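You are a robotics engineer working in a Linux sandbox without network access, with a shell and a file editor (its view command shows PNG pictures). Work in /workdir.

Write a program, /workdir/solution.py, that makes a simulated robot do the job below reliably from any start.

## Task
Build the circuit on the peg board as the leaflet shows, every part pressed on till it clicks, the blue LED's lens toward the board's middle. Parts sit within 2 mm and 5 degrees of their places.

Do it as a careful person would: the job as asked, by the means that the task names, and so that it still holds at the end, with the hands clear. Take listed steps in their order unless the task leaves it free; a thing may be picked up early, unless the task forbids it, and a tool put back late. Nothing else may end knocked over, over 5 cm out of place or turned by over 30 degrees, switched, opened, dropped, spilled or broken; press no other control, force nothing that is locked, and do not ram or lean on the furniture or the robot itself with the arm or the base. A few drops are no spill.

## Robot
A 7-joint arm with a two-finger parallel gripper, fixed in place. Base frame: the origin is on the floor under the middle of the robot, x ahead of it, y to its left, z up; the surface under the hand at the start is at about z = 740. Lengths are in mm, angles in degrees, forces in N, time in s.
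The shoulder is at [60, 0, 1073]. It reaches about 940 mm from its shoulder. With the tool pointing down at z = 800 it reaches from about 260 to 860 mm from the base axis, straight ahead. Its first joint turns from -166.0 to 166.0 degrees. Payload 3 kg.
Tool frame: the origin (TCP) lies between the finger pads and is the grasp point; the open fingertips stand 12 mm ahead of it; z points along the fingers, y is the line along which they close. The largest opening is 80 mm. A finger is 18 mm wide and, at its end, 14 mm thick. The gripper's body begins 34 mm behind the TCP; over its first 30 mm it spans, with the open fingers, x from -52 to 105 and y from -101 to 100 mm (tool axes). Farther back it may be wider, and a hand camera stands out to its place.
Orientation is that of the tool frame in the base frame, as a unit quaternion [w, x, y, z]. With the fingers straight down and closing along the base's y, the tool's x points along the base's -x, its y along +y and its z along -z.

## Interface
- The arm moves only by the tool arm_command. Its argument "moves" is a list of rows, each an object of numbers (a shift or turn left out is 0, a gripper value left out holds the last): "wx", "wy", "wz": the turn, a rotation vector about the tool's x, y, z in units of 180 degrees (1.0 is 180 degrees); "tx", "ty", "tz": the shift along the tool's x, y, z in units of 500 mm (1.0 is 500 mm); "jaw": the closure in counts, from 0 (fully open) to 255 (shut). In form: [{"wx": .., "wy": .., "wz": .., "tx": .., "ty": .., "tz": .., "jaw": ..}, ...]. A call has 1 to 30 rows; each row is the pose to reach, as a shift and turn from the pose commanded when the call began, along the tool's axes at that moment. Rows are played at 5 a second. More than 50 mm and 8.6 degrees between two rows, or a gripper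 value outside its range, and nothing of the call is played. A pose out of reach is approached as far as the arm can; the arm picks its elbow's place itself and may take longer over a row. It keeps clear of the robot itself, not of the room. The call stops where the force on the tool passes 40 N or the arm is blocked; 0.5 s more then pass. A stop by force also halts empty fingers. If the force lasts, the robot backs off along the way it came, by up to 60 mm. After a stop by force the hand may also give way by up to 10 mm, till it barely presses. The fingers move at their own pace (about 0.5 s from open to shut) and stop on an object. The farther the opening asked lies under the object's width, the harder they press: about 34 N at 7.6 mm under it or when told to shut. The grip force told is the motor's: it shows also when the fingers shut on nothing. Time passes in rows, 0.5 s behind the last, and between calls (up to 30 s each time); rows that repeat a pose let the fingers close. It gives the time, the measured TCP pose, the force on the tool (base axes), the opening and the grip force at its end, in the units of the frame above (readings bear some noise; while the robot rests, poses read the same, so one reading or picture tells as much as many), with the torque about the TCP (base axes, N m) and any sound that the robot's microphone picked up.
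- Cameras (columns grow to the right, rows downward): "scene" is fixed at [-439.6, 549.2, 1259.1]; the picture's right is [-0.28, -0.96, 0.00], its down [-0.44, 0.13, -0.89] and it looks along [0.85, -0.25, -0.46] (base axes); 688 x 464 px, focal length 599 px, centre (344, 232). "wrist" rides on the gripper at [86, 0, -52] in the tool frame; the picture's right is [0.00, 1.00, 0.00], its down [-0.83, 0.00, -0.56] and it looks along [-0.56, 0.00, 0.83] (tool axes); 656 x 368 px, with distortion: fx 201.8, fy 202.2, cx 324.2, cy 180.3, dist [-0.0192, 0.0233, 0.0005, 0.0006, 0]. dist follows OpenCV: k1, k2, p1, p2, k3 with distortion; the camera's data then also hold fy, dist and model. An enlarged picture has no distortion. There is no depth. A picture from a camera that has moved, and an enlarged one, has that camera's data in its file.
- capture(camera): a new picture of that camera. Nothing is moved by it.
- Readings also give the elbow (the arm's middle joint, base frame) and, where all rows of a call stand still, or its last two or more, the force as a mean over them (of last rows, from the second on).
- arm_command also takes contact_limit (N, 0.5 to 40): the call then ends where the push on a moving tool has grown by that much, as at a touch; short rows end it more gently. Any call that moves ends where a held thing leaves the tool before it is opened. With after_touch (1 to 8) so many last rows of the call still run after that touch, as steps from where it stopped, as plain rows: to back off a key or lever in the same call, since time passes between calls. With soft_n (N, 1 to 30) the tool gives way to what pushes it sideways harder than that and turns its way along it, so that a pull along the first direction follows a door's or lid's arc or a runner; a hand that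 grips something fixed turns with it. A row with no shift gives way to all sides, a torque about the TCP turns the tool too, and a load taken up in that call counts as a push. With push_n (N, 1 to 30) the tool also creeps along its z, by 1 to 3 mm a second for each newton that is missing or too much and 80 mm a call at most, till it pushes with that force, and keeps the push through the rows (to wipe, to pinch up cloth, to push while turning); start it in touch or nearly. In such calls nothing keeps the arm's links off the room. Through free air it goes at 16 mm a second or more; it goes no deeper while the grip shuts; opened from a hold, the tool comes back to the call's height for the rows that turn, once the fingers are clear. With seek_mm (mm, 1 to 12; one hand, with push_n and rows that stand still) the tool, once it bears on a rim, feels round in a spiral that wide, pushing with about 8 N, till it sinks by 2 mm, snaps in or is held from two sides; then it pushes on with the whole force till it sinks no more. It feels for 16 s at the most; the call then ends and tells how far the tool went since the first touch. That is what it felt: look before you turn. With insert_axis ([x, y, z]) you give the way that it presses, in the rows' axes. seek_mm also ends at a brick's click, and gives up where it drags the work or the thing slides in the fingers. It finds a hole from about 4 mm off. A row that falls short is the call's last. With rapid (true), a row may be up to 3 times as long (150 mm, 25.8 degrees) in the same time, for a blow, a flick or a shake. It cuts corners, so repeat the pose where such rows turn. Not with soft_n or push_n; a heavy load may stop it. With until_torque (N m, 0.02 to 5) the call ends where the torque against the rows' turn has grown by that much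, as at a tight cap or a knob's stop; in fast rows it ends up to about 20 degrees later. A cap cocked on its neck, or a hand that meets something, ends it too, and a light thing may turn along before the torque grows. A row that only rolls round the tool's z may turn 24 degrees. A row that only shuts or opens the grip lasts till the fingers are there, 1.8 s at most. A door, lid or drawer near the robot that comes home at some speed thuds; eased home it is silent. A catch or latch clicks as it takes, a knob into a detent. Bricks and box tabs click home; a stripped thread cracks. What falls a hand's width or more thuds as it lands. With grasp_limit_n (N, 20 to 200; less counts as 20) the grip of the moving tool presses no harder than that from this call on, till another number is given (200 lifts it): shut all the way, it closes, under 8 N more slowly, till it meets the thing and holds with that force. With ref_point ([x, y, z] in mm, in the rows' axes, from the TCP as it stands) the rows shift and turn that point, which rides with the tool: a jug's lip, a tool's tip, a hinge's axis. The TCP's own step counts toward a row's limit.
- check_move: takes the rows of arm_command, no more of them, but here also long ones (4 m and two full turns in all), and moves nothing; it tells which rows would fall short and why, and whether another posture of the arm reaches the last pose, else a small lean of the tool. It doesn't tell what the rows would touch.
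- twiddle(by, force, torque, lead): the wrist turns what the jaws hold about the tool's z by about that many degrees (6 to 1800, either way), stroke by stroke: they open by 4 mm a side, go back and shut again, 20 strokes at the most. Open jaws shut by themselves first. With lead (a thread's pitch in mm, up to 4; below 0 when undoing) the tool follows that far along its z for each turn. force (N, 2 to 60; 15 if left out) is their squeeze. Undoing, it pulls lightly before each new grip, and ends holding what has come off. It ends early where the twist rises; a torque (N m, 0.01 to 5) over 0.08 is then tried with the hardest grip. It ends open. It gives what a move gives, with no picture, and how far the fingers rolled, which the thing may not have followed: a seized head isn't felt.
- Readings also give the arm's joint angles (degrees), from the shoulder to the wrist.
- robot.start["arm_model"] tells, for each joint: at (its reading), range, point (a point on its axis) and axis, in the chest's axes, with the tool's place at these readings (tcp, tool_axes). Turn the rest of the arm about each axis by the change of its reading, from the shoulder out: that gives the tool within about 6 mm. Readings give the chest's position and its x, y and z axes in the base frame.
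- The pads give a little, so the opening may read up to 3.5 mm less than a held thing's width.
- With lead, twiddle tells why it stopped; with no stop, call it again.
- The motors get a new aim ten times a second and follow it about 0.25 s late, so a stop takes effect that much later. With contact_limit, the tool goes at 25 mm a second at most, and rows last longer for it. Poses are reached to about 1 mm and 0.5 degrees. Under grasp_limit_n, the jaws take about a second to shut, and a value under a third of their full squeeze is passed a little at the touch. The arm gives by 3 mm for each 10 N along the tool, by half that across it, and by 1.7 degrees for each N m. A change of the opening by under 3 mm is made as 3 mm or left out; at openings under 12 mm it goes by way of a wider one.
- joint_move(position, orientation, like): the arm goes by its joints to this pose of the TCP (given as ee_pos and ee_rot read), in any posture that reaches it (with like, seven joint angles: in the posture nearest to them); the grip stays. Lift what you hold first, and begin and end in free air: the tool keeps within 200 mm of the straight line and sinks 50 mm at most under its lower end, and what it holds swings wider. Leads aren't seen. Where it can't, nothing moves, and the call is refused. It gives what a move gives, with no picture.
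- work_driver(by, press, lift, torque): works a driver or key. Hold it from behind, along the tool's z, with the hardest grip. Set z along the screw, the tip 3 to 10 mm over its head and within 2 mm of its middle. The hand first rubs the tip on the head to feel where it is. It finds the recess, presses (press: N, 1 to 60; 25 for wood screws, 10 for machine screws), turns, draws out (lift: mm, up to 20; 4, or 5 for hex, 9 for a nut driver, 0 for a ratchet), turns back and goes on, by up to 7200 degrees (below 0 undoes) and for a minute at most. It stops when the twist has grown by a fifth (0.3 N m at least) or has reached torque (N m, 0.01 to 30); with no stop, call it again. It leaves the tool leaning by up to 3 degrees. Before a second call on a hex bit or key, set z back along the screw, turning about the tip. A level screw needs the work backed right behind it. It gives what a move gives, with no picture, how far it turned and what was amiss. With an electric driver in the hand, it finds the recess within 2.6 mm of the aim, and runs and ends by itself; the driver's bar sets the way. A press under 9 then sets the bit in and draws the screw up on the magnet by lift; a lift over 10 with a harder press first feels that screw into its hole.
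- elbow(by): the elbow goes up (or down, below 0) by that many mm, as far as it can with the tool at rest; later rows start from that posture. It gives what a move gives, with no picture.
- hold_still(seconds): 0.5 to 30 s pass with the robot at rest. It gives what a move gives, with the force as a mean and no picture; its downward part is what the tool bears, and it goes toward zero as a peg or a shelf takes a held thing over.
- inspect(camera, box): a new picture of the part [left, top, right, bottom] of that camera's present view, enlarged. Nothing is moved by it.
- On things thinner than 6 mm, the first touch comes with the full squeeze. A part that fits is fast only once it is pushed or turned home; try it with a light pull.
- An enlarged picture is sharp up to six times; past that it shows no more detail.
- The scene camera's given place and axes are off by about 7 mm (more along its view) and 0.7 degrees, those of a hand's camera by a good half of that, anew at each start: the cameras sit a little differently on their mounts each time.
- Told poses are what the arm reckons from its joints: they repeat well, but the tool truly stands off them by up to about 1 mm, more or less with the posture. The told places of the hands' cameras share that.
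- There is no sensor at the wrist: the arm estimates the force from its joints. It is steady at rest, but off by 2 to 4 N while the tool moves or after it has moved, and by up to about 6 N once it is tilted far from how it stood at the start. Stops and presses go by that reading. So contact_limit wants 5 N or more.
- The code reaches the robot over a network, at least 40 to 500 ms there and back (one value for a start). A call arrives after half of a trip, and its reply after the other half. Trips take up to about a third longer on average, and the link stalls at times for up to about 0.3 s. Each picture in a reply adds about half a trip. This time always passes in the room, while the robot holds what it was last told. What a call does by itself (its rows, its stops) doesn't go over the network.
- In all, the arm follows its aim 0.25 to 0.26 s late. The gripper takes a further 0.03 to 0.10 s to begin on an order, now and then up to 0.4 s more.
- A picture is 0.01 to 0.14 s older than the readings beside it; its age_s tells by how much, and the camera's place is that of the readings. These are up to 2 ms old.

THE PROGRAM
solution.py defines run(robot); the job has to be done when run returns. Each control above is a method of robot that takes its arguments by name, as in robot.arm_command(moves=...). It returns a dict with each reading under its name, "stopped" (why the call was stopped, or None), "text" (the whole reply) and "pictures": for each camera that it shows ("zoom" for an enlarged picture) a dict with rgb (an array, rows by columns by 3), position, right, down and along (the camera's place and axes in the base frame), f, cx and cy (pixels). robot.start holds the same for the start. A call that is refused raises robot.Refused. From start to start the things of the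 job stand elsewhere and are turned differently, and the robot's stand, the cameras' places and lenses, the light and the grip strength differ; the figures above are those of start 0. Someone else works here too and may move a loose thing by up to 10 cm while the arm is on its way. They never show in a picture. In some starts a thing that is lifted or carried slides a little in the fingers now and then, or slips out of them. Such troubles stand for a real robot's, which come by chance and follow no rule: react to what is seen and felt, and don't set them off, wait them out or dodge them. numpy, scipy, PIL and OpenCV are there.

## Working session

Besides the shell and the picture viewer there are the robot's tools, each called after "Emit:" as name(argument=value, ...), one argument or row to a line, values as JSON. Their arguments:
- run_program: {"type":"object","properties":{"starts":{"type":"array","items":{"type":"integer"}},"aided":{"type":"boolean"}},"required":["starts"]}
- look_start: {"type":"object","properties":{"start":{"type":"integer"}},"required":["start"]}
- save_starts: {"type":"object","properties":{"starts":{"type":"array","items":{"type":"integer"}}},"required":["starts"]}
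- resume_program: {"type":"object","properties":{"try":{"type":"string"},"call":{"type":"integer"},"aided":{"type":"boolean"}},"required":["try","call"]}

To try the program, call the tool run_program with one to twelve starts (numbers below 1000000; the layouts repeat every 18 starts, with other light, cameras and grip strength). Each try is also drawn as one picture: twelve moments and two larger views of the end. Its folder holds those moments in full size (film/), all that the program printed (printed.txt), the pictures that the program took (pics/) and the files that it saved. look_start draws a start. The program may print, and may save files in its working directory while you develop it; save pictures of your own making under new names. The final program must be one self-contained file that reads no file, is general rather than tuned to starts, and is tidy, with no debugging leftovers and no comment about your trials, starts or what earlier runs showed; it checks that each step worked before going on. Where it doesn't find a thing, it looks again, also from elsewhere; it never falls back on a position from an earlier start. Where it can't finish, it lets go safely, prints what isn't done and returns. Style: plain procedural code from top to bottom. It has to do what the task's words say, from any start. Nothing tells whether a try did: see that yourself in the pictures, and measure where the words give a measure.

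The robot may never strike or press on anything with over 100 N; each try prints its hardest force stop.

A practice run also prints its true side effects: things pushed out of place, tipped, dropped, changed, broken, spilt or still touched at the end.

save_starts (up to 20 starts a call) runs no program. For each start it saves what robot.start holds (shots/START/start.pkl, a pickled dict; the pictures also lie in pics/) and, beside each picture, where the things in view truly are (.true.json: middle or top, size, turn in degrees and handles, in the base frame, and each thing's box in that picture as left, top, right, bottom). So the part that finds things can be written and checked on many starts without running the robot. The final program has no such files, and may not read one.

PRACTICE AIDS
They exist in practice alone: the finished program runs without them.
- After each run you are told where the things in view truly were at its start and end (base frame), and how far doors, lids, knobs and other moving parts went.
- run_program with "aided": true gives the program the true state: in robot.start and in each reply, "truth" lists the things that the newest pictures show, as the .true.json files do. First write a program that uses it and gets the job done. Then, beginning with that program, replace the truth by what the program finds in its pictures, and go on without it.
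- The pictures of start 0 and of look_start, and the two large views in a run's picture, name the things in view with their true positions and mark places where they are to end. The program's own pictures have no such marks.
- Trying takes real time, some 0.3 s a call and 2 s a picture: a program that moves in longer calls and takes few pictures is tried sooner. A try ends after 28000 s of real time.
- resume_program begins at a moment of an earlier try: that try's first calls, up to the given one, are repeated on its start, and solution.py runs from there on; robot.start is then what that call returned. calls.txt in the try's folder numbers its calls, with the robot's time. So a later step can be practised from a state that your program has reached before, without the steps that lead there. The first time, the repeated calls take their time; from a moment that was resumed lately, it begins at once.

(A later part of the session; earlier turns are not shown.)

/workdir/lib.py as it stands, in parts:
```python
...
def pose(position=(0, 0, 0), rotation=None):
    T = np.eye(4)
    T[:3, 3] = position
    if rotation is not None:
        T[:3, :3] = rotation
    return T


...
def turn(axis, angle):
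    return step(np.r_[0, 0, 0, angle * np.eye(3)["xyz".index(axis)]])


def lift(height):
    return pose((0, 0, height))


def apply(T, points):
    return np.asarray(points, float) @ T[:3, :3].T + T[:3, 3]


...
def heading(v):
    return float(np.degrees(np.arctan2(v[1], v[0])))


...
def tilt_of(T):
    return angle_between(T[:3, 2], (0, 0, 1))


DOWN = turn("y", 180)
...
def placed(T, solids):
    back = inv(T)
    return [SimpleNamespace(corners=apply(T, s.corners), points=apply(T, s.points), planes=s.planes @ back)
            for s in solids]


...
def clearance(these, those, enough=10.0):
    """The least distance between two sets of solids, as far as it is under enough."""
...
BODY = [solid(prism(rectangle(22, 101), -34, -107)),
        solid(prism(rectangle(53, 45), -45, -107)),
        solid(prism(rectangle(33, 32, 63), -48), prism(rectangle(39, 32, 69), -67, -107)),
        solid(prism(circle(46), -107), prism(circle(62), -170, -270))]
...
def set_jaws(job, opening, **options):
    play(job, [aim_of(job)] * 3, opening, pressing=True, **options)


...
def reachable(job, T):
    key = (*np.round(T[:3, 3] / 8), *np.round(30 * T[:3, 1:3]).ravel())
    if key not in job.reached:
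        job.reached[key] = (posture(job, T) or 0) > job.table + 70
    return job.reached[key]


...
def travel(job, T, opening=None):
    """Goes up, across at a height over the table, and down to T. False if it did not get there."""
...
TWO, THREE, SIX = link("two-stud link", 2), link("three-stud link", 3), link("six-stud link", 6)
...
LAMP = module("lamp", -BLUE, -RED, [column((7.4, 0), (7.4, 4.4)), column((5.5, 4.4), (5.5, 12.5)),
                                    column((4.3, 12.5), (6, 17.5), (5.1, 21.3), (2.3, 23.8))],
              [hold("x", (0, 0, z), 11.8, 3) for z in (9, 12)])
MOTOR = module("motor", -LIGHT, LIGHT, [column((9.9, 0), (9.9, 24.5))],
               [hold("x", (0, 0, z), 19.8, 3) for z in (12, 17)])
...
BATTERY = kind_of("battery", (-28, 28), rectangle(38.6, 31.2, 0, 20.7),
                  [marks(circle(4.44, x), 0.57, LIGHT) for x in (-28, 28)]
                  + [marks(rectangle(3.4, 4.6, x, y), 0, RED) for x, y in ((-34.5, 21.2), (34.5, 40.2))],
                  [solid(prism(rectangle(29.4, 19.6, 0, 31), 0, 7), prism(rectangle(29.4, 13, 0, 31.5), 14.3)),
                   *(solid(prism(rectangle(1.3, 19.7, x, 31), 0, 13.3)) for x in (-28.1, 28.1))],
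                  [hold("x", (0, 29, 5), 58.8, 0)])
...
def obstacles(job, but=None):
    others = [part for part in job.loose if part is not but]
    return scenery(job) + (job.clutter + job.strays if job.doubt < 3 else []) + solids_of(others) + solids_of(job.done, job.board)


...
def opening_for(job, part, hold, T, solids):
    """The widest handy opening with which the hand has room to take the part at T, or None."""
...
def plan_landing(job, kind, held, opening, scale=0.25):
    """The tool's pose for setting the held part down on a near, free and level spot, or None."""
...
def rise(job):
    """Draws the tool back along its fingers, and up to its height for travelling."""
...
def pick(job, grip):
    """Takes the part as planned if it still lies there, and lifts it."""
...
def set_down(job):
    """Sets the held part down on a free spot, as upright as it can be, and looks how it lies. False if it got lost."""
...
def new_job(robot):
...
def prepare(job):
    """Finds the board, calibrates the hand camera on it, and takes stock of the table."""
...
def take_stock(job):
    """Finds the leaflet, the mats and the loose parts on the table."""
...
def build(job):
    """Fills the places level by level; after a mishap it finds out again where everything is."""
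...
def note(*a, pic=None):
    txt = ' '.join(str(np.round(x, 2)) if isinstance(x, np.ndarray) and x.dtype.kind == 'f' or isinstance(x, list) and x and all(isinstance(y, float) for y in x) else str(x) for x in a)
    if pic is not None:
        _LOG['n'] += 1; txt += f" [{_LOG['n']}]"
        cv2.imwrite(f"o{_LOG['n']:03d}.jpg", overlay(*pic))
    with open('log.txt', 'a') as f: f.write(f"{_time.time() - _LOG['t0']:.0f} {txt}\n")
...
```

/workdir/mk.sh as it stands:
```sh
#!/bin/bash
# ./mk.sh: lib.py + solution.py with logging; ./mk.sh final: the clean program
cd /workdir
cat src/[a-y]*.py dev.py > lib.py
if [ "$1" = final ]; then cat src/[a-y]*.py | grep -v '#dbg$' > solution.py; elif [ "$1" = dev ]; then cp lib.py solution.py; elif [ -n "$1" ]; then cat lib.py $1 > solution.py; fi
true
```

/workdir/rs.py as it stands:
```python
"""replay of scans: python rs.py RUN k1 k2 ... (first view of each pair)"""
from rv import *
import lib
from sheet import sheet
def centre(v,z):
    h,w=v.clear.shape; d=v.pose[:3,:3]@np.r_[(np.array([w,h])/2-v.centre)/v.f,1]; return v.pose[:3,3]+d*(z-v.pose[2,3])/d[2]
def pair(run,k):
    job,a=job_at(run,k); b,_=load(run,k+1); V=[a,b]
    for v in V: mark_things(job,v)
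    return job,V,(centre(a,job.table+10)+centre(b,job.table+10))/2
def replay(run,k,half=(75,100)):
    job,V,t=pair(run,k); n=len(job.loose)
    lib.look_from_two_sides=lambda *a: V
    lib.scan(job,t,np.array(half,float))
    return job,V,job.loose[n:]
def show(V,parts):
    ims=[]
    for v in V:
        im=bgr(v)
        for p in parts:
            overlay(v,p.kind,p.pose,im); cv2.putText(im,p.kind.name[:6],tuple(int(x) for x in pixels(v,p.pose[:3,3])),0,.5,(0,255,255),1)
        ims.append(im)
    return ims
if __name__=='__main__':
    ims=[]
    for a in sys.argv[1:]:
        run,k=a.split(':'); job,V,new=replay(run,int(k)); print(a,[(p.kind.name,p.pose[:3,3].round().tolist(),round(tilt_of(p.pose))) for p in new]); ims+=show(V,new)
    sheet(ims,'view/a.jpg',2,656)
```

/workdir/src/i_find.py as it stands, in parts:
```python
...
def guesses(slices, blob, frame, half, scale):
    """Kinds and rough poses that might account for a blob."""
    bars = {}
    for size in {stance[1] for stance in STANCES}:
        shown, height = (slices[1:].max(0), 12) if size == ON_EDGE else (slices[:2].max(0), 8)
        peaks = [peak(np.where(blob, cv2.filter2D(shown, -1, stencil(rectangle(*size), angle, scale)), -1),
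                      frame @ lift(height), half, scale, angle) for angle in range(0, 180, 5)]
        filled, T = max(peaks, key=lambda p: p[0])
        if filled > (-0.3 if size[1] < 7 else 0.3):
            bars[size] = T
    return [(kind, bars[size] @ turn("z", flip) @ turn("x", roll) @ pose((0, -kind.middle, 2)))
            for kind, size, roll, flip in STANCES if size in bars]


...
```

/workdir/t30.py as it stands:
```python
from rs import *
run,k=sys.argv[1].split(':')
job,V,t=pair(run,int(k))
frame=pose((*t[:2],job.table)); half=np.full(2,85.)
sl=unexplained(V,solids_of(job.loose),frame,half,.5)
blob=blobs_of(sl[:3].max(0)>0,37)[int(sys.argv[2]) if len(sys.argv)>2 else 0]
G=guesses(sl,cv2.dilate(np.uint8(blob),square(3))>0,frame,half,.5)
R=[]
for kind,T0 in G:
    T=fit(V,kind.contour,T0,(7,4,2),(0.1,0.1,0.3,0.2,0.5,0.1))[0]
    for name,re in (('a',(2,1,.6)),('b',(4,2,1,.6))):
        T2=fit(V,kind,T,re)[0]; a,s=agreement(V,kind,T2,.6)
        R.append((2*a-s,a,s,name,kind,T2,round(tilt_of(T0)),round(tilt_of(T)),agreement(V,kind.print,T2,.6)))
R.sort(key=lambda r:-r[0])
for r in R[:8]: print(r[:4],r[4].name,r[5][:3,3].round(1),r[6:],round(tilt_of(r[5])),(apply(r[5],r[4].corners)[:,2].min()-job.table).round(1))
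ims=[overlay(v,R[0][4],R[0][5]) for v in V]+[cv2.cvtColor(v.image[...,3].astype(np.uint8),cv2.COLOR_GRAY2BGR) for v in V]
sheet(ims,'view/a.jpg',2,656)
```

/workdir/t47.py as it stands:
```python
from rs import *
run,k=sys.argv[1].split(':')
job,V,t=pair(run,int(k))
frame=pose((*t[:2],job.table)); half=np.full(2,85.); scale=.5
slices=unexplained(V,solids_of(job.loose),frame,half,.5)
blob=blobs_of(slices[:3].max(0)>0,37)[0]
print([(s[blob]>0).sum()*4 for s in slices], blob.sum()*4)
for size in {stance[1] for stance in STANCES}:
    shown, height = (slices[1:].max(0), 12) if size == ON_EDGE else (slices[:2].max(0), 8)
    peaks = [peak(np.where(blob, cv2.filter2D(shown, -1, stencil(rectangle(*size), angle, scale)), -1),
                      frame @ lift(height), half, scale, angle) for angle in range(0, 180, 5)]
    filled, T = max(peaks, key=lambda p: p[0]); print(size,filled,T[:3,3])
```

View /workdir/view/a.jpg

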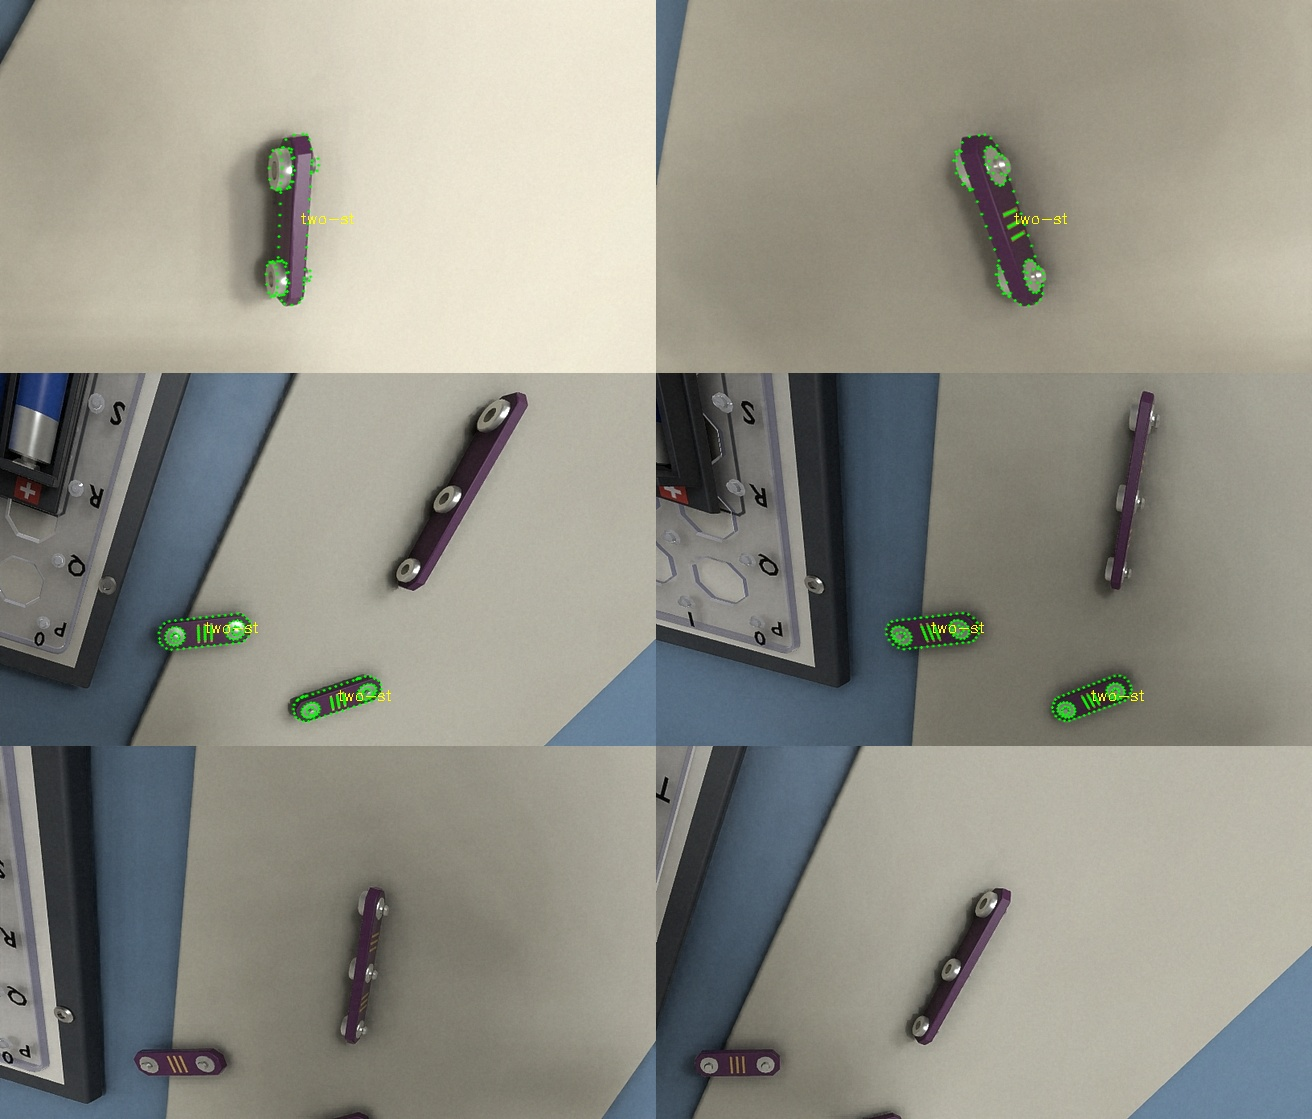

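```bash
cd /workdir && python t47.py 024_start31:89;  python t30.py 024_start31:89 | head -6
```

```text
[np.int64(104), np.int64(260), np.int64(344), np.int64(128)] 412
(np.float64(21.1), np.float64(6.5)) -0.24018635 [269.37 544.77 748.39]
(np.float64(35.1), 2) 0.08371177 [265.37 540.77 748.39]
(np.float64(38.9), np.float64(11.1)) -0.6981221 [269.37 540.77 748.39]
(np.float64(38.6), np.float64(31.2)) -0.8843287 [269.37 540.77 748.39]
(np.float64(21.1), 2) 0.499478 [269.37 546.77 748.39]
(38.9, 3.5) 0.12389949 [271.37 548.77 752.39]
(np.float64(35.1), np.float64(6.5)) -0.46759227 [269.37 544.77 748.39]
(np.float64(77.1), np.float64(6.5)) -0.5981222 [249.37 520.77 748.39]
(np.float64(77.1), 2) -0.3542778 [247.37 520.77 748.39]
(21, 147, 273, 'b') three-stud link [269.7 544.2 753.5] (90, 91, (76, 132)) 89 6.5
(-5, 130, 265, 'b') three-stud link [264.8 544.7 754.1] (90, 91, (68, 128)) 88 6.7
(-6, 79, 164, 'a') overturned module [270.3 549.5 749.9] (90, 94, (22, 24)) 94 -1.6
(-6, 79, 164, 'b') overturned module [270.3 549.5 749.9] (90, 94, (22, 24)) 94 -1.6
(-14, 69, 152, 'b') two-stud link [270.4 543.5 755.4] (90, 83, (24, 56)) 84 8.1
(-20, 62, 144, 'b') two-stud link [268.4 541.2 755.6] (90, 83, (15, 47)) 83 8.3
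```

View /workdir/view/a.jpg

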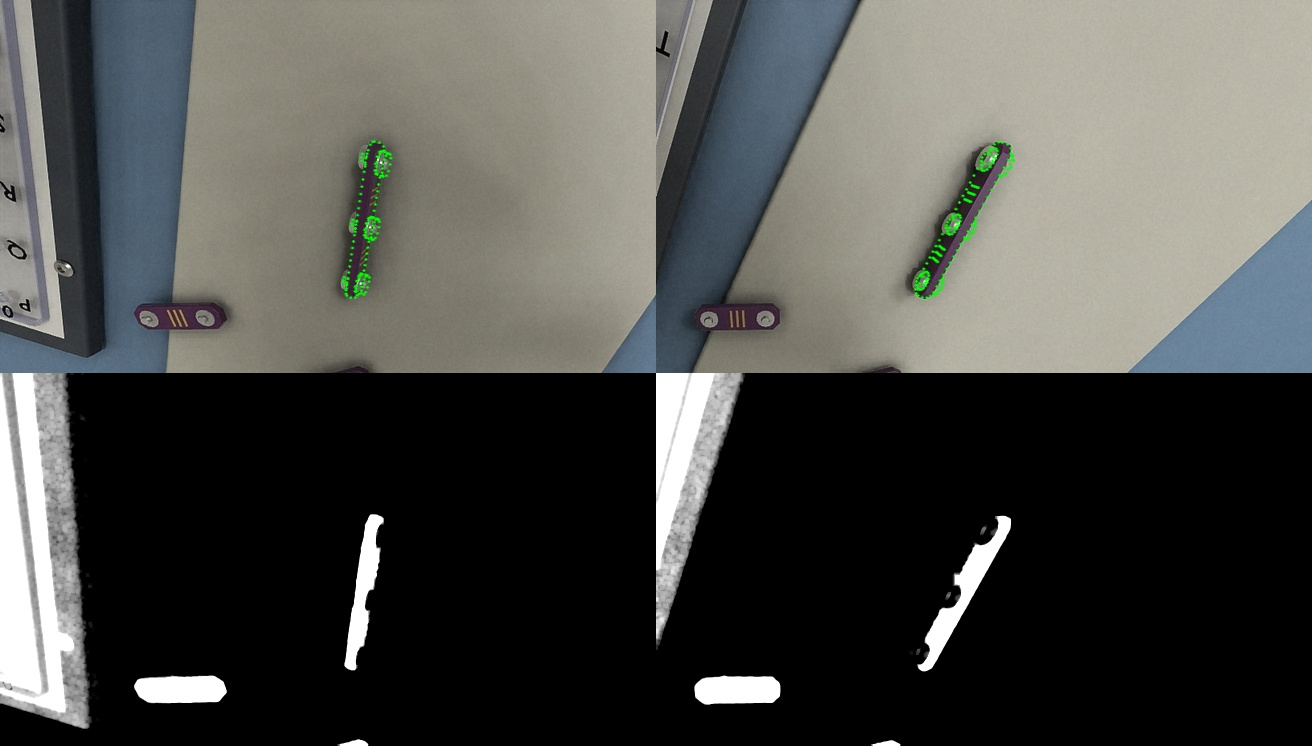

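```bash
cd /workdir && sed -i 's/(slices\[1:\].max(0), 12) if size == ON_EDGE else/(slices[1:].max(0), 12) if size[1] < 4 else/' src/i_find.py t47.py && ./mk.sh; python t30.py 024_start31:89 | head -4;python t30.py 027_start24:411 | head -4;  python rs.py 027_start24:411 024_start31:87 024_start31:89 024_start31:80 024_start31:78
```

```text
(124, 195, 266, 'a') three-stud link [266.6 546.9 753.7] (90, 89, (113, 127)) 88 6.7
(120, 193, 266, 'b') three-stud link [266.6 546.9 753.7] (90, 89, (112, 127)) 88 6.7
(21, 147, 273, 'a') three-stud link [269.7 544.2 753.5] (90, 92, (75, 132)) 89 6.5
(21, 147, 273, 'b') three-stud link [269.7 544.2 753.4] (90, 92, (76, 132)) 89 6.5
(54, 115, 176, 'a') two-stud link [143.4 563.  754.4] (90, 87, (68, 82)) 87 6.8
(54, 115, 176, 'b') two-stud link [143.4 563.  754.4] (90, 87, (68, 82)) 87 6.8
(20, 96, 172, 'a') two-stud link [147.5 562.9 754.2] (90, 93, (40, 80)) 91 6.6
(8, 90, 172, 'b') two-stud link [147.5 563.  754.1] (90, 93, (38, 80)) 91 6.5
027_start24:411 [('two-stud link', [143.0, 563.0, 754.0], 87)]
024_start31:87 [('two-stud link', [330.0, 615.0, 754.0], 1), ('two-stud link', [378.0, 552.0, 754.0], 2), ('three-stud link', [267.0, 547.0, 755.0], 86)]
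024_start31:89 [('three-stud link', [267.0, 547.0, 754.0], 88)]
024_start31:80 [('three-stud link', [266.0, 547.0, 754.0], 88)]
024_start31:78 []
```

View /workdir/view/a.jpg

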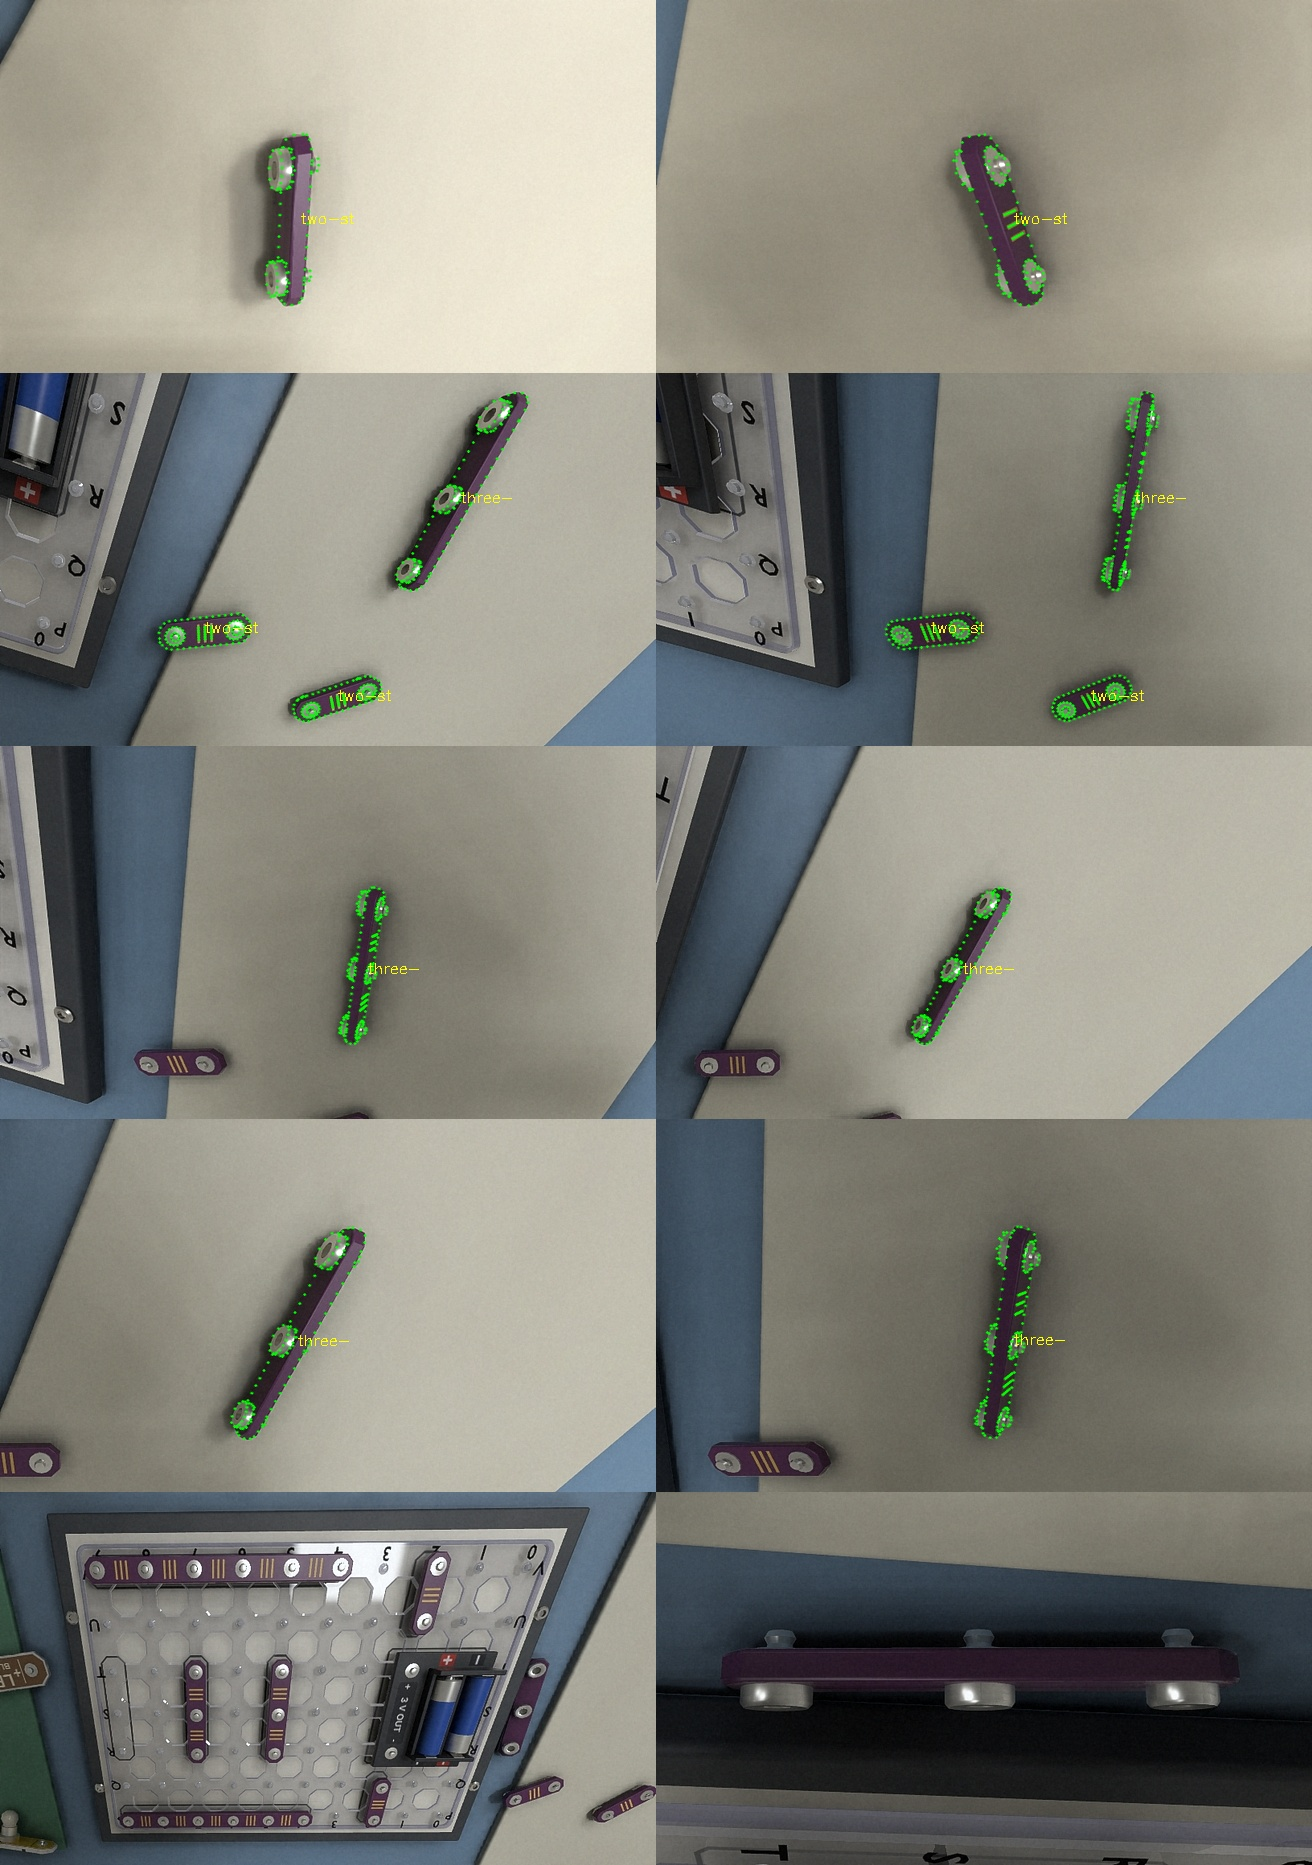

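```bash
cd /workdir && cat > exp17.py <<'E'


# links and a few modules are thrown about, then the usual build
def run(robot):
    job = new_job(robot)
    prepare(job)
    rng = np.random.default_rng(7 + int(abs(robot.start['pictures']['scene']['position'][0]) * 1000))
    thrown = 0
    for part in sorted(job.loose, key=lambda p: rng.random() + (p.kind not in (TWO, THREE, SIX, LAMP, MOTOR))):
        if part.kind is BATTERY or tilt_of(part.pose) > 8 or thrown >= 4 or not any(part is p for p in job.loose): continue
        ends = [h for h in part.kind.holds if h.axis[0] and h.width > 30] or [h for h in part.kind.holds if h.cost == 0]
        h = ends[0]; grip = None
        for side, lean in product((0, 180), (38, 30, -27) if h.axis[0] else (0,)):
            T = pose(apply(part.pose, h.centre)) @ turn('z', heading(part.pose[:3, :3] @ h.axis) - 90 + side) @ DOWN @ turn('y', lean) @ lift(-12 if h.axis[0] else -9)
            opening = opening_for(job, part, h, T, obstacles(job, part))
            if opening: grip = SimpleNamespace(part=part, kind=part.kind, hold=h, tool=T, opening=opening); break
        if not grip: continue
        if not pick(job, grip): take_stock(job); continue
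        spot = plan_landing(job, part.kind, grip.held, 80)
        for twist in sorted(range(0, 360, 20), key=lambda a: rng.random()):
            T = pose((*spot[:2, 3], job.table + rng.uniform(55, 70))) @ turn('z', twist) @ DOWN
            T = T @ (turn('y', -np.sign(lean) * rng.uniform(40, 60)) if h.axis[0] else lift(-25) @ turn('x', 45))
            if reachable(job, T) and clearance(placed(T, BODY), obstacles(job)) > 5: break
        else:
            set_down(job); continue
        travel(job, T); set_jaws(job, 80); job.load = None; rise(job); thrown += 1
        note('THROWN', part.kind.name, T[:3, 3].round(), round(tilt_of(T @ grip.held)))
        take_stock(job)
    note('LOOSE', [(p.kind.name, round(tilt_of(p.pose))) for p in job.loose if tilt_of(p.pose) > 30])
    build(job)
    note('TODO', [p.name for p in job.todo])
E
./mk.sh exp17.py
```

```text
(no output)
```

Emit:
run_program(
  starts=[31,24,35,28],
)

```text
start 31: the program ran to its end; ended at 1916 s after 1390 calls; force stops 1, the hardest at 40 N; side effects: none; picture: runs/028_start31/film.png
truly, at the start (base frame, mm): peg board middle [470.0, 364.0, 750.0], turned -45.0 degrees; battery block middle [293.0, 725.0, 757.0], turned -112.0 degrees; six-stud link middle [279.0, 598.0, 751.0], turned -44.0 degrees; six-stud link middle [248.0, 568.0, 751.0], turned -46.0 degrees; three-stud link middle [220.0, 406.0, 751.0], turned 57.0 degrees; three-stud link middle [353.0, 485.0, 745.0], turned 50.0 degrees; three-stud link middle [137.0, 563.0, 751.0], turned 144.0 degrees; two-stud link middle [377.0, 551.0, 751.0], turned -20.0 degrees; two-stud link middle [217.0, 479.0, 751.0], turned 35.0 degrees; two-stud link middle [175.0, 491.0, 751.0], turned 29.0 degrees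; two-stud link middle [329.0, 615.0, 751.0], turned -4.0 degrees; slide switch module middle [710.0, 103.0, 751.0], turned -44.0 degrees; fuse module middle [602.0, 31.0, 749.0], turned -170.0 degrees; resistor module middle [479.0, 143.0, 748.0], turned 131.0 degrees; resistor module middle [672.0, 66.0, 751.0], turned -41.0 degrees; resistor module middle [799.0, 219.0, 748.0], turned -42.0 degrees
truly, at the end (base frame, mm): peg board middle [470.0, 365.0, 750.0], turned -45.0 degrees; battery block middle [407.0, 429.0, 768.0], turned 44.0 degrees; six-stud link middle [569.0, 384.0, 762.0], turned -45.0 degrees; six-stud link middle [450.0, 266.0, 762.0], turned -45.0 degrees; three-stud link middle [520.0, 315.0, 762.0], turned -135.0 degrees; three-stud link middle [480.0, 355.0, 762.0], turned 45.0 degrees; three-stud link middle [559.0, 275.0, 762.0], turned -135.0 degrees; two-stud link middle [391.0, 385.0, 770.0], turned 45.0 degrees; two-stud link middle [470.0, 464.0, 762.0], turned -135.0 degrees; two-stud link middle [371.0, 365.0, 762.0], turned 45.0 degrees; two-stud link middle [451.0, 444.0, 770.0], turned 45.0 degrees; slide switch module middle [500.0, 454.0, 770.0], turned -45.0 degrees; fuse module middle [381.0, 335.0, 770.0], turned 135.0 degrees; resistor module middle [559.0, 355.0, 770.0], turned 45.0 degrees; resistor module middle [520.0, 394.0, 770.0], turned 45.0 degrees; resistor module middle [520.0, 236.0, 770.0], turned 44.0 degrees

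start 24: the program ran to its end; ended at 1497 s after 876 calls; force stops 0; side effects: none; picture: runs/028_start24/film.png
truly, at the start (base frame, mm): peg board middle [417.0, 444.0, 750.0], turned -45.0 degrees; battery block middle [241.0, 724.0, 757.0], turned 51.0 degrees; six-stud link middle [204.0, 663.0, 751.0], turned -43.0 degrees; six-stud link middle [173.0, 633.0, 751.0], turned -45.0 degrees; three-stud link middle [106.0, 639.0, 751.0], turned -47.0 degrees; three-stud link middle [64.0, 586.0, 751.0], turned 71.0 degrees; three-stud link middle [320.0, 669.0, 751.0], turned -90.0 degrees; two-stud link middle [157.0, 482.0, 751.0], turned -131.0 degrees; two-stud link middle [183.0, 442.0, 745.0], turned -27.0 degrees; two-stud link middle [172.0, 573.0, 751.0], turned -179.0 degrees; two-stud link middle [297.0, 591.0, 746.0], turned 49.0 degrees; slide switch module middle [654.0, 157.0, 751.0], turned -29.0 degrees; fuse module middle [582.0, 72.0, 749.0], turned -38.0 degrees; resistor module middle [456.0, 199.0, 749.0], turned -47.0 degrees; resistor module middle [599.0, 141.0, 751.0], turned -43.0 degrees; resistor module middle [602.0, 293.0, 751.0], turned -43.0 degrees
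truly, at the end (base frame, mm): peg board middle [417.0, 444.0, 750.0], turned -45.0 degrees; battery block middle [354.0, 508.0, 768.0], turned 45.0 degrees; six-stud link middle [516.0, 463.0, 762.0], turned -45.0 degrees; six-stud link middle [210.0, 614.0, 751.0], turned 70.0 degrees; three-stud link middle [506.0, 354.0, 762.0], turned -135.0 degrees; three-stud link middle [427.0, 434.0, 762.0], turned 45.0 degrees; three-stud link middle [467.0, 394.0, 762.0], turned -135.0 degrees; two-stud link middle [133.0, 518.0, 753.0], turned -70.0 degrees; two-stud link middle [318.0, 444.0, 762.0], turned 45.0 degrees; two-stud link middle [418.0, 543.0, 762.0], turned -135.0 degrees; two-stud link middle [297.0, 591.0, 746.0], turned 48.0 degrees; slide switch module middle [654.0, 157.0, 751.0], turned -29.0 degrees; fuse module middle [582.0, 72.0, 749.0], turned -38.0 degrees; resistor module middle [456.0, 199.0, 749.0], turned -47.0 degrees; resistor module middle [599.0, 141.0, 751.0], turned -43.0 degrees; resistor module middle [602.0, 293.0, 751.0], turned -43.0 degrees

start 35: the program ran to its end; ended at 1517 s after 1079 calls; force stops 0; side effects: none; picture: runs/028_start35/film.png
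truly, at the start (base frame, mm): peg board middle [465.0, 477.0, 750.0], turned -146.0 degrees; battery block middle [272.0, 833.0, 757.0], turned -45.0 degrees; six-stud link middle [256.0, 750.0, 751.0], turned -45.0 degrees; six-stud link middle [224.0, 721.0, 751.0], turned -48.0 degrees; three-stud link middle [158.0, 730.0, 751.0], turned -50.0 degrees; three-stud link middle [418.0, 682.0, 745.0], turned -161.0 degrees; three-stud link middle [126.0, 701.0, 751.0], turned -49.0 degrees; two-stud link middle [194.0, 626.0, 751.0], turned -49.0 degrees; two-stud link middle [98.0, 659.0, 751.0], turned -11.0 degrees; two-stud link middle [271.0, 566.0, 745.0], turned -139.0 degrees; two-stud link middle [328.0, 789.0, 751.0], turned -148.0 degrees; slide switch module middle [726.0, 244.0, 751.0], turned -40.0 degrees; fuse module middle [656.0, 164.0, 751.0], turned -44.0 degrees; resistor module middle [572.0, 214.0, 749.0], turned 65.0 degrees; resistor module middle [691.0, 204.0, 751.0], turned -38.0 degrees; resistor module middle [714.0, 434.0, 749.0], turned 53.0 degrees
truly, at the end (base frame, mm): peg board middle [465.0, 477.0, 750.0], turned -146.0 degrees; battery block middle [540.0, 528.0, 768.0], turned -55.0 degrees; six-stud link middle [466.0, 376.0, 762.0], turned -145.0 degrees; six-stud link middle [371.0, 515.0, 762.0], turned 35.0 degrees; three-stud link middle [453.0, 469.0, 762.0], turned -55.0 degrees; three-stud link middle [361.0, 406.0, 762.0], turned 125.0 degrees; three-stud link middle [407.0, 438.0, 762.0], turned -55.0 degrees; two-stud link middle [499.0, 551.0, 770.0], turned 124.0 degrees; two-stud link middle [562.0, 459.0, 762.0], turned -56.0 degrees; two-stud link middle [546.0, 482.0, 770.0], turned -56.0 degrees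; two-stud link middle [483.0, 574.0, 762.0], turned -56.0 degrees; slide switch module middle [547.0, 431.0, 770.0], turned 35.0 degrees; fuse module middle [452.0, 570.0, 770.0], turned 35.0 degrees; resistor module middle [439.0, 391.0, 770.0], turned 124.0 degrees; resistor module middle [485.0, 423.0, 770.0], turned -56.0 degrees; resistor module middle [329.0, 452.0, 770.0], turned 124.0 degrees

start 28: the program ran to its end; ended at 1355 s after 999 calls; force stops 0; side effects: none; picture: runs/028_start28/film.png
truly, at the start (base frame, mm): peg board middle [412.0, 384.0, 750.0], turned -46.0 degrees; battery block middle [317.0, 608.0, 757.0], turned 20.0 degrees; six-stud link middle [233.0, 712.0, 751.0], turned 110.0 degrees; six-stud link middle [173.0, 562.0, 751.0], turned -45.0 degrees; three-stud link middle [172.0, 677.0, 751.0], turned 136.0 degrees; three-stud link middle [223.0, 459.0, 751.0], turned 50.0 degrees; three-stud link middle [76.0, 538.0, 751.0], turned -46.0 degrees; two-stud link middle [122.0, 478.0, 751.0], turned 130.0 degrees; two-stud link middle [24.0, 528.0, 751.0], turned -97.0 degrees; two-stud link middle [117.0, 436.0, 751.0], turned -49.0 degrees; two-stud link middle [165.0, 398.0, 749.0], turned -59.0 degrees; slide switch module middle [628.0, 123.0, 751.0], turned -44.0 degrees; fuse module middle [559.0, 2.0, 749.0], turned -4.0 degrees; resistor module middle [468.0, 122.0, 751.0], turned -72.0 degrees; resistor module middle [615.0, 54.0, 749.0], turned 141.0 degrees; resistor module middle [588.0, 237.0, 751.0], turned -42.0 degrees
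truly, at the end (base frame, mm): peg board middle [412.0, 384.0, 750.0], turned -46.0 degrees; battery block middle [349.0, 449.0, 768.0], turned 43.0 degrees; six-stud link middle [390.0, 285.0, 762.0], turned 134.0 degrees; six-stud link middle [511.0, 401.0, 762.0], turned -46.0 degrees; three-stud link middle [499.0, 293.0, 762.0], turned -136.0 degrees; three-stud link middle [422.0, 374.0, 762.0], turned -136.0 degrees; three-stud link middle [460.0, 333.0, 762.0], turned 44.0 degrees; two-stud link middle [394.0, 464.0, 770.0], turned 44.0 degrees; two-stud link middle [313.0, 386.0, 762.0], turned -136.0 degrees; two-stud link middle [414.0, 483.0, 762.0], turned -136.0 degrees; two-stud link middle [333.0, 406.0, 770.0], turned -136.0 degrees; slide switch module middle [444.0, 472.0, 770.0], turned -46.0 degrees; fuse module middle [322.0, 356.0, 770.0], turned -46.0 degrees; resistor module middle [462.0, 412.0, 770.0], turned -136.0 degrees; resistor module middle [458.0, 254.0, 770.0], turned -136.0 degrees; resistor module middle [501.0, 372.0, 770.0], turned 43.0 degrees
```

```bash
cd /workdir; for s in 31 24 35 28; do echo == $s; grep -E "THROWN|LOOSE|TODO|stock|travel|route|STOP|refused|no plan|hunt" runs/028_start$s/log.txt | cut -c1-170 | uniq -f1 -c | head -40; done
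```

```text
== 31
      1 183 stock 20 of 20 clutter 0 grounds 3 lacking {}
      1 202 route 0 50 0 0
      1 217 THROWN three-stud link [ 60. 644. 799.] 77
      1 261 stock 20 of 20 clutter 0 grounds 3 lacking {}
      1 273 route 0 0 1 0
      1 288 THROWN two-stud link [150. 558. 801.] 70
      1 327 stock 20 of 20 clutter 0 grounds 3 lacking {}
      1 350 THROWN three-stud link [281. 322. 806.] 90
      1 374 stock 20 of 20 clutter 0 grounds 3 lacking {}
      1 386 THROWN six-stud link [ 95. 716. 823.] 45
      1 417 stock 20 of 20 clutter 0 grounds 3 lacking {}
      1 417 LOOSE [('motor', 101), ('three-stud link', 157), ('lamp', 94), ('three-stud link', 158), ('three-stud link', 89)]
      1 909 travel None [454.42 447.39 823.72] for [452.24 444.62 822.3 ] from [452.02 443.59 781.42] [-3.51  0.41 -1.41  0.21 -0.32  0.13] [ 38.  30.  10. 117. -10.  33.  10.]
      1 1061 STOP stopped in row 4: the force on the tool passed its limit at 40 N (the  [606.94  31.43 759.68] [ 1.88 -0.08  0.06] [ 1.9 -1.3  1.2] 4 snap
      1 1360 route 0 50 1 0
      1 1366 STOP stopped in row 17: the held thing left the tool; the commanded pose is [354.31 537.38 872.9 ] [161.6   48.92  -0.59] [-0.4  1.1 -2.6] 21 snapthud
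      1 1366 travel stopped in row 17: the held thing left the tool; the command [354.31 537.38 872.9 ] for [133.49 712.78 779.25] from [695.19 267.57 822.3 ] [161.6   48.92  -0.
      1 1383 hunt 247 lamp [454.47 580.26 753.06] share 0.38 [(-72, 42), (8, 114), (8, 114), (-30, 152)] [4]
      1 1424 hunt 263 lamp [454.45 579.52 756.02] share 0.36 [(-77, 41), (3, 115), (-1, 114), (-47, 124)] [5]
      1 1424 stock 3 of 4 clutter 1 grounds 3 lacking {'lamp': 1}
      1 1440 route 0 50 0 0
      1 1472 hunt 270 lamp [454.42 580.48 753.2 ] share 0.39 [(-68, 40), (9, 114), (9, 115), (-29, 149)] [7]
      1 1508 hunt 286 lamp [454.24 580.48 753.91] share 0.34 [(-92, 56), (-3, 115), (-2, 114), (-48, 133)] [8]
      1 1508 stock 3 of 4 clutter 1 grounds 3 lacking {'lamp': 1}
      1 1538 == no plan ['lamp T7-V7']
      1 1550 hunt 296 lamp [454.53 580.19 753.77] share 0.35 [(-93, 53), (0, 113), (-3, 115), (-30, 149)] [9]
      1 1559 hunt 298 lamp [571.96 318.69 772.21] share 0.18 [(-59, 18), (-36, 140), (-34, 140), (-34, 135)] [10]
      1 1600 hunt 316 lamp [454.33 579.58 756.07] share 0.35 [(-94, 63), (1, 115), (-3, 114), (-46, 132)] [11]
      1 1609 hunt 318 lamp [629.71 305.71 768.  ] share 0.11 [(-89, 53), (-49, 137), (-56, 136), (-47, 139)] [12]
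      1 1609 stock 2 of 3 clutter 2 grounds 3 lacking {'lamp': 1}
      1 1609 == no plan ['lamp T7-V7']
      1 1622 hunt 322 lamp [454.4  580.4  753.06] share 0.38 [(-71, 7), (8, 114), (7, 114), (-27, 147)] [13]
      1 1632 hunt 324 lamp [559.46 312.72 775.3 ] share 0.23 [(-43, 23), (-32, 119), (-28, 137), (-22, 166)] [14]
      1 1675 hunt 342 lamp [454.33 579.75 755.63] share 0.38 [(-92, 56), (8, 114), (4, 115), (-45, 137)] [15]
      1 1686 hunt 344 lamp [629.79 305.9  767.82] share 0.1 [(-101, 53), (-50, 139), (-55, 139), (-50, 140)] [16]
      1 1686 stock 2 of 3 clutter 2 grounds 3 lacking {'lamp': 1}
      1 1686 == no plan ['lamp T7-V7']
      1 1701 hunt 348 lamp [454.48 579.64 755.3 ] share 0.38 [(-70, 40), (6, 113), (1, 114), (-31, 149)] [17]
      1 1710 hunt 350 lamp [560.66 315.52 773.9 ] share 0.18 [(-60, 16), (-33, 133), (-33, 133), (-33, 152)] [18]
      1 1751 hunt 368 lamp [454.33 579.69 756.1 ] share 0.37 [(-91, 56), (4, 114), (1, 114), (-45, 138)] [19]
== 24
      2 188 stock 20 of 20 clutter 0 grounds 3 lacking {}
      1 265 THROWN six-stud link [-20. 715. 828.] 45
      1 297 stock 20 of 20 clutter 0 grounds 3 lacking {}
      1 318 THROWN six-stud link [270. 337. 825.] 45
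      1 357 hunt 93 six-stud link [296.46 320.9  750.45] share 0.79 [(84, 20), (137, 143), (135, 143), (207, 157)] [3]
      1 357 stock 20 of 20 clutter 0 grounds 3 lacking {}
      1 375 THROWN two-stud link [144. 521. 807.] 87
      1 408 stock 20 of 20 clutter 0 grounds 3 lacking {}
      1 421 route 180 50 1 1
      1 428 THROWN two-stud link [207. 609. 809.] 82
      1 464 stock 20 of 20 clutter 0 grounds 3 lacking {}
      1 464 LOOSE [('motor', 93), ('lamp', 99), ('two-stud link', 34), ('six-stud link', 157), ('two-stud link', 87)]
      1 514 route 0 50 0 0
      1 708 STOP stopped in row 10: the held thing left the tool; the commanded pose is [429.1  432.64 823.02] [-0.37 -0.64 -0.12] [-3.  -0.6  0.9] 11 snap
      1 708 travel stopped in row 10: the held thing left the tool; the command [429.1  432.64 823.02] for [428.39 432.84 822.9 ] from [ 65.39 586.07 822.9 ] [-0.37 -0.64 -0.12 -
      1 720 hunt 162 three-stud link [394.42 448.85 764.97] share 0.73 [(97, 26), (62, 37), (60, 37), (75, 156)] [4]
      2 883 route 0 50 0 0
      1 1431 TODO ['six-stud link V4-V9', 'two-stud link Q2-R2', 'two-stud link T2-U2', 'switch P2-P4', 'fuse V2-V4', 'resistor P5-R5', 'resistor P7-R7', 'resistor T9-V9', 'LED V
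== 35
      1 169 stock 20 of 20 clutter 0 grounds 3 lacking {}
      1 202 THROWN two-stud link [208. 642. 806.] 88
      1 238 stock 20 of 20 clutter 0 grounds 3 lacking {}
      1 270 THROWN two-stud link [348. 601. 807.] 80
      1 314 stock 20 of 20 clutter 0 grounds 3 lacking {}
      1 333 THROWN six-stud link [767. 116. 834.] 45
      1 367 stock 20 of 20 clutter 0 grounds 3 lacking {}
      1 384 THROWN two-stud link [274. 558. 806.] 76
      1 410 stock 20 of 20 clutter 0 grounds 3 lacking {}
      1 410 LOOSE [('lamp', 102), ('motor', 90), ('two-stud link', 162), ('two-stud link', 89)]
      1 421 STOP stopped in row 6: the held thing left the tool; the commanded pose is  [345.76 601.8  822.79] [ 0.2  -0.46  0.19] [-1.6  1.2 -0.2] 6 
      1 451 stock 20 of 20 clutter 0 grounds 3 lacking {}
      1 1041 route 0 50 0 0
      1 1198 stock 5 of 5 clutter 0 grounds 3 lacking {}
      1 1426 route 0 50 0 0
      1 1613 TODO []
== 28
      1 179 stock 20 of 20 clutter 0 grounds 3 lacking {}
      1 209 THROWN three-stud link [ 63. 710. 800.] 74
      1 256 stock 20 of 20 clutter 0 grounds 3 lacking {}
      1 268 route 0 50 0 0
      1 281 THROWN three-stud link [203. 627. 810.] 76
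      1 316 stock 20 of 20 clutter 0 grounds 3 lacking {}
      1 336 THROWN two-stud link [-56. 609. 803.] 75
      1 387 stock 20 of 20 clutter 0 grounds 3 lacking {}
      1 404 THROWN six-stud link [-44. 693. 832.] 45
      1 442 stock 20 of 20 clutter 0 grounds 3 lacking {}
      1 442 LOOSE [('lamp', 103), ('motor', 93), ('three-stud link', 156)]
      3 694 route 0 50 0 0
      1 1422 TODO []
```

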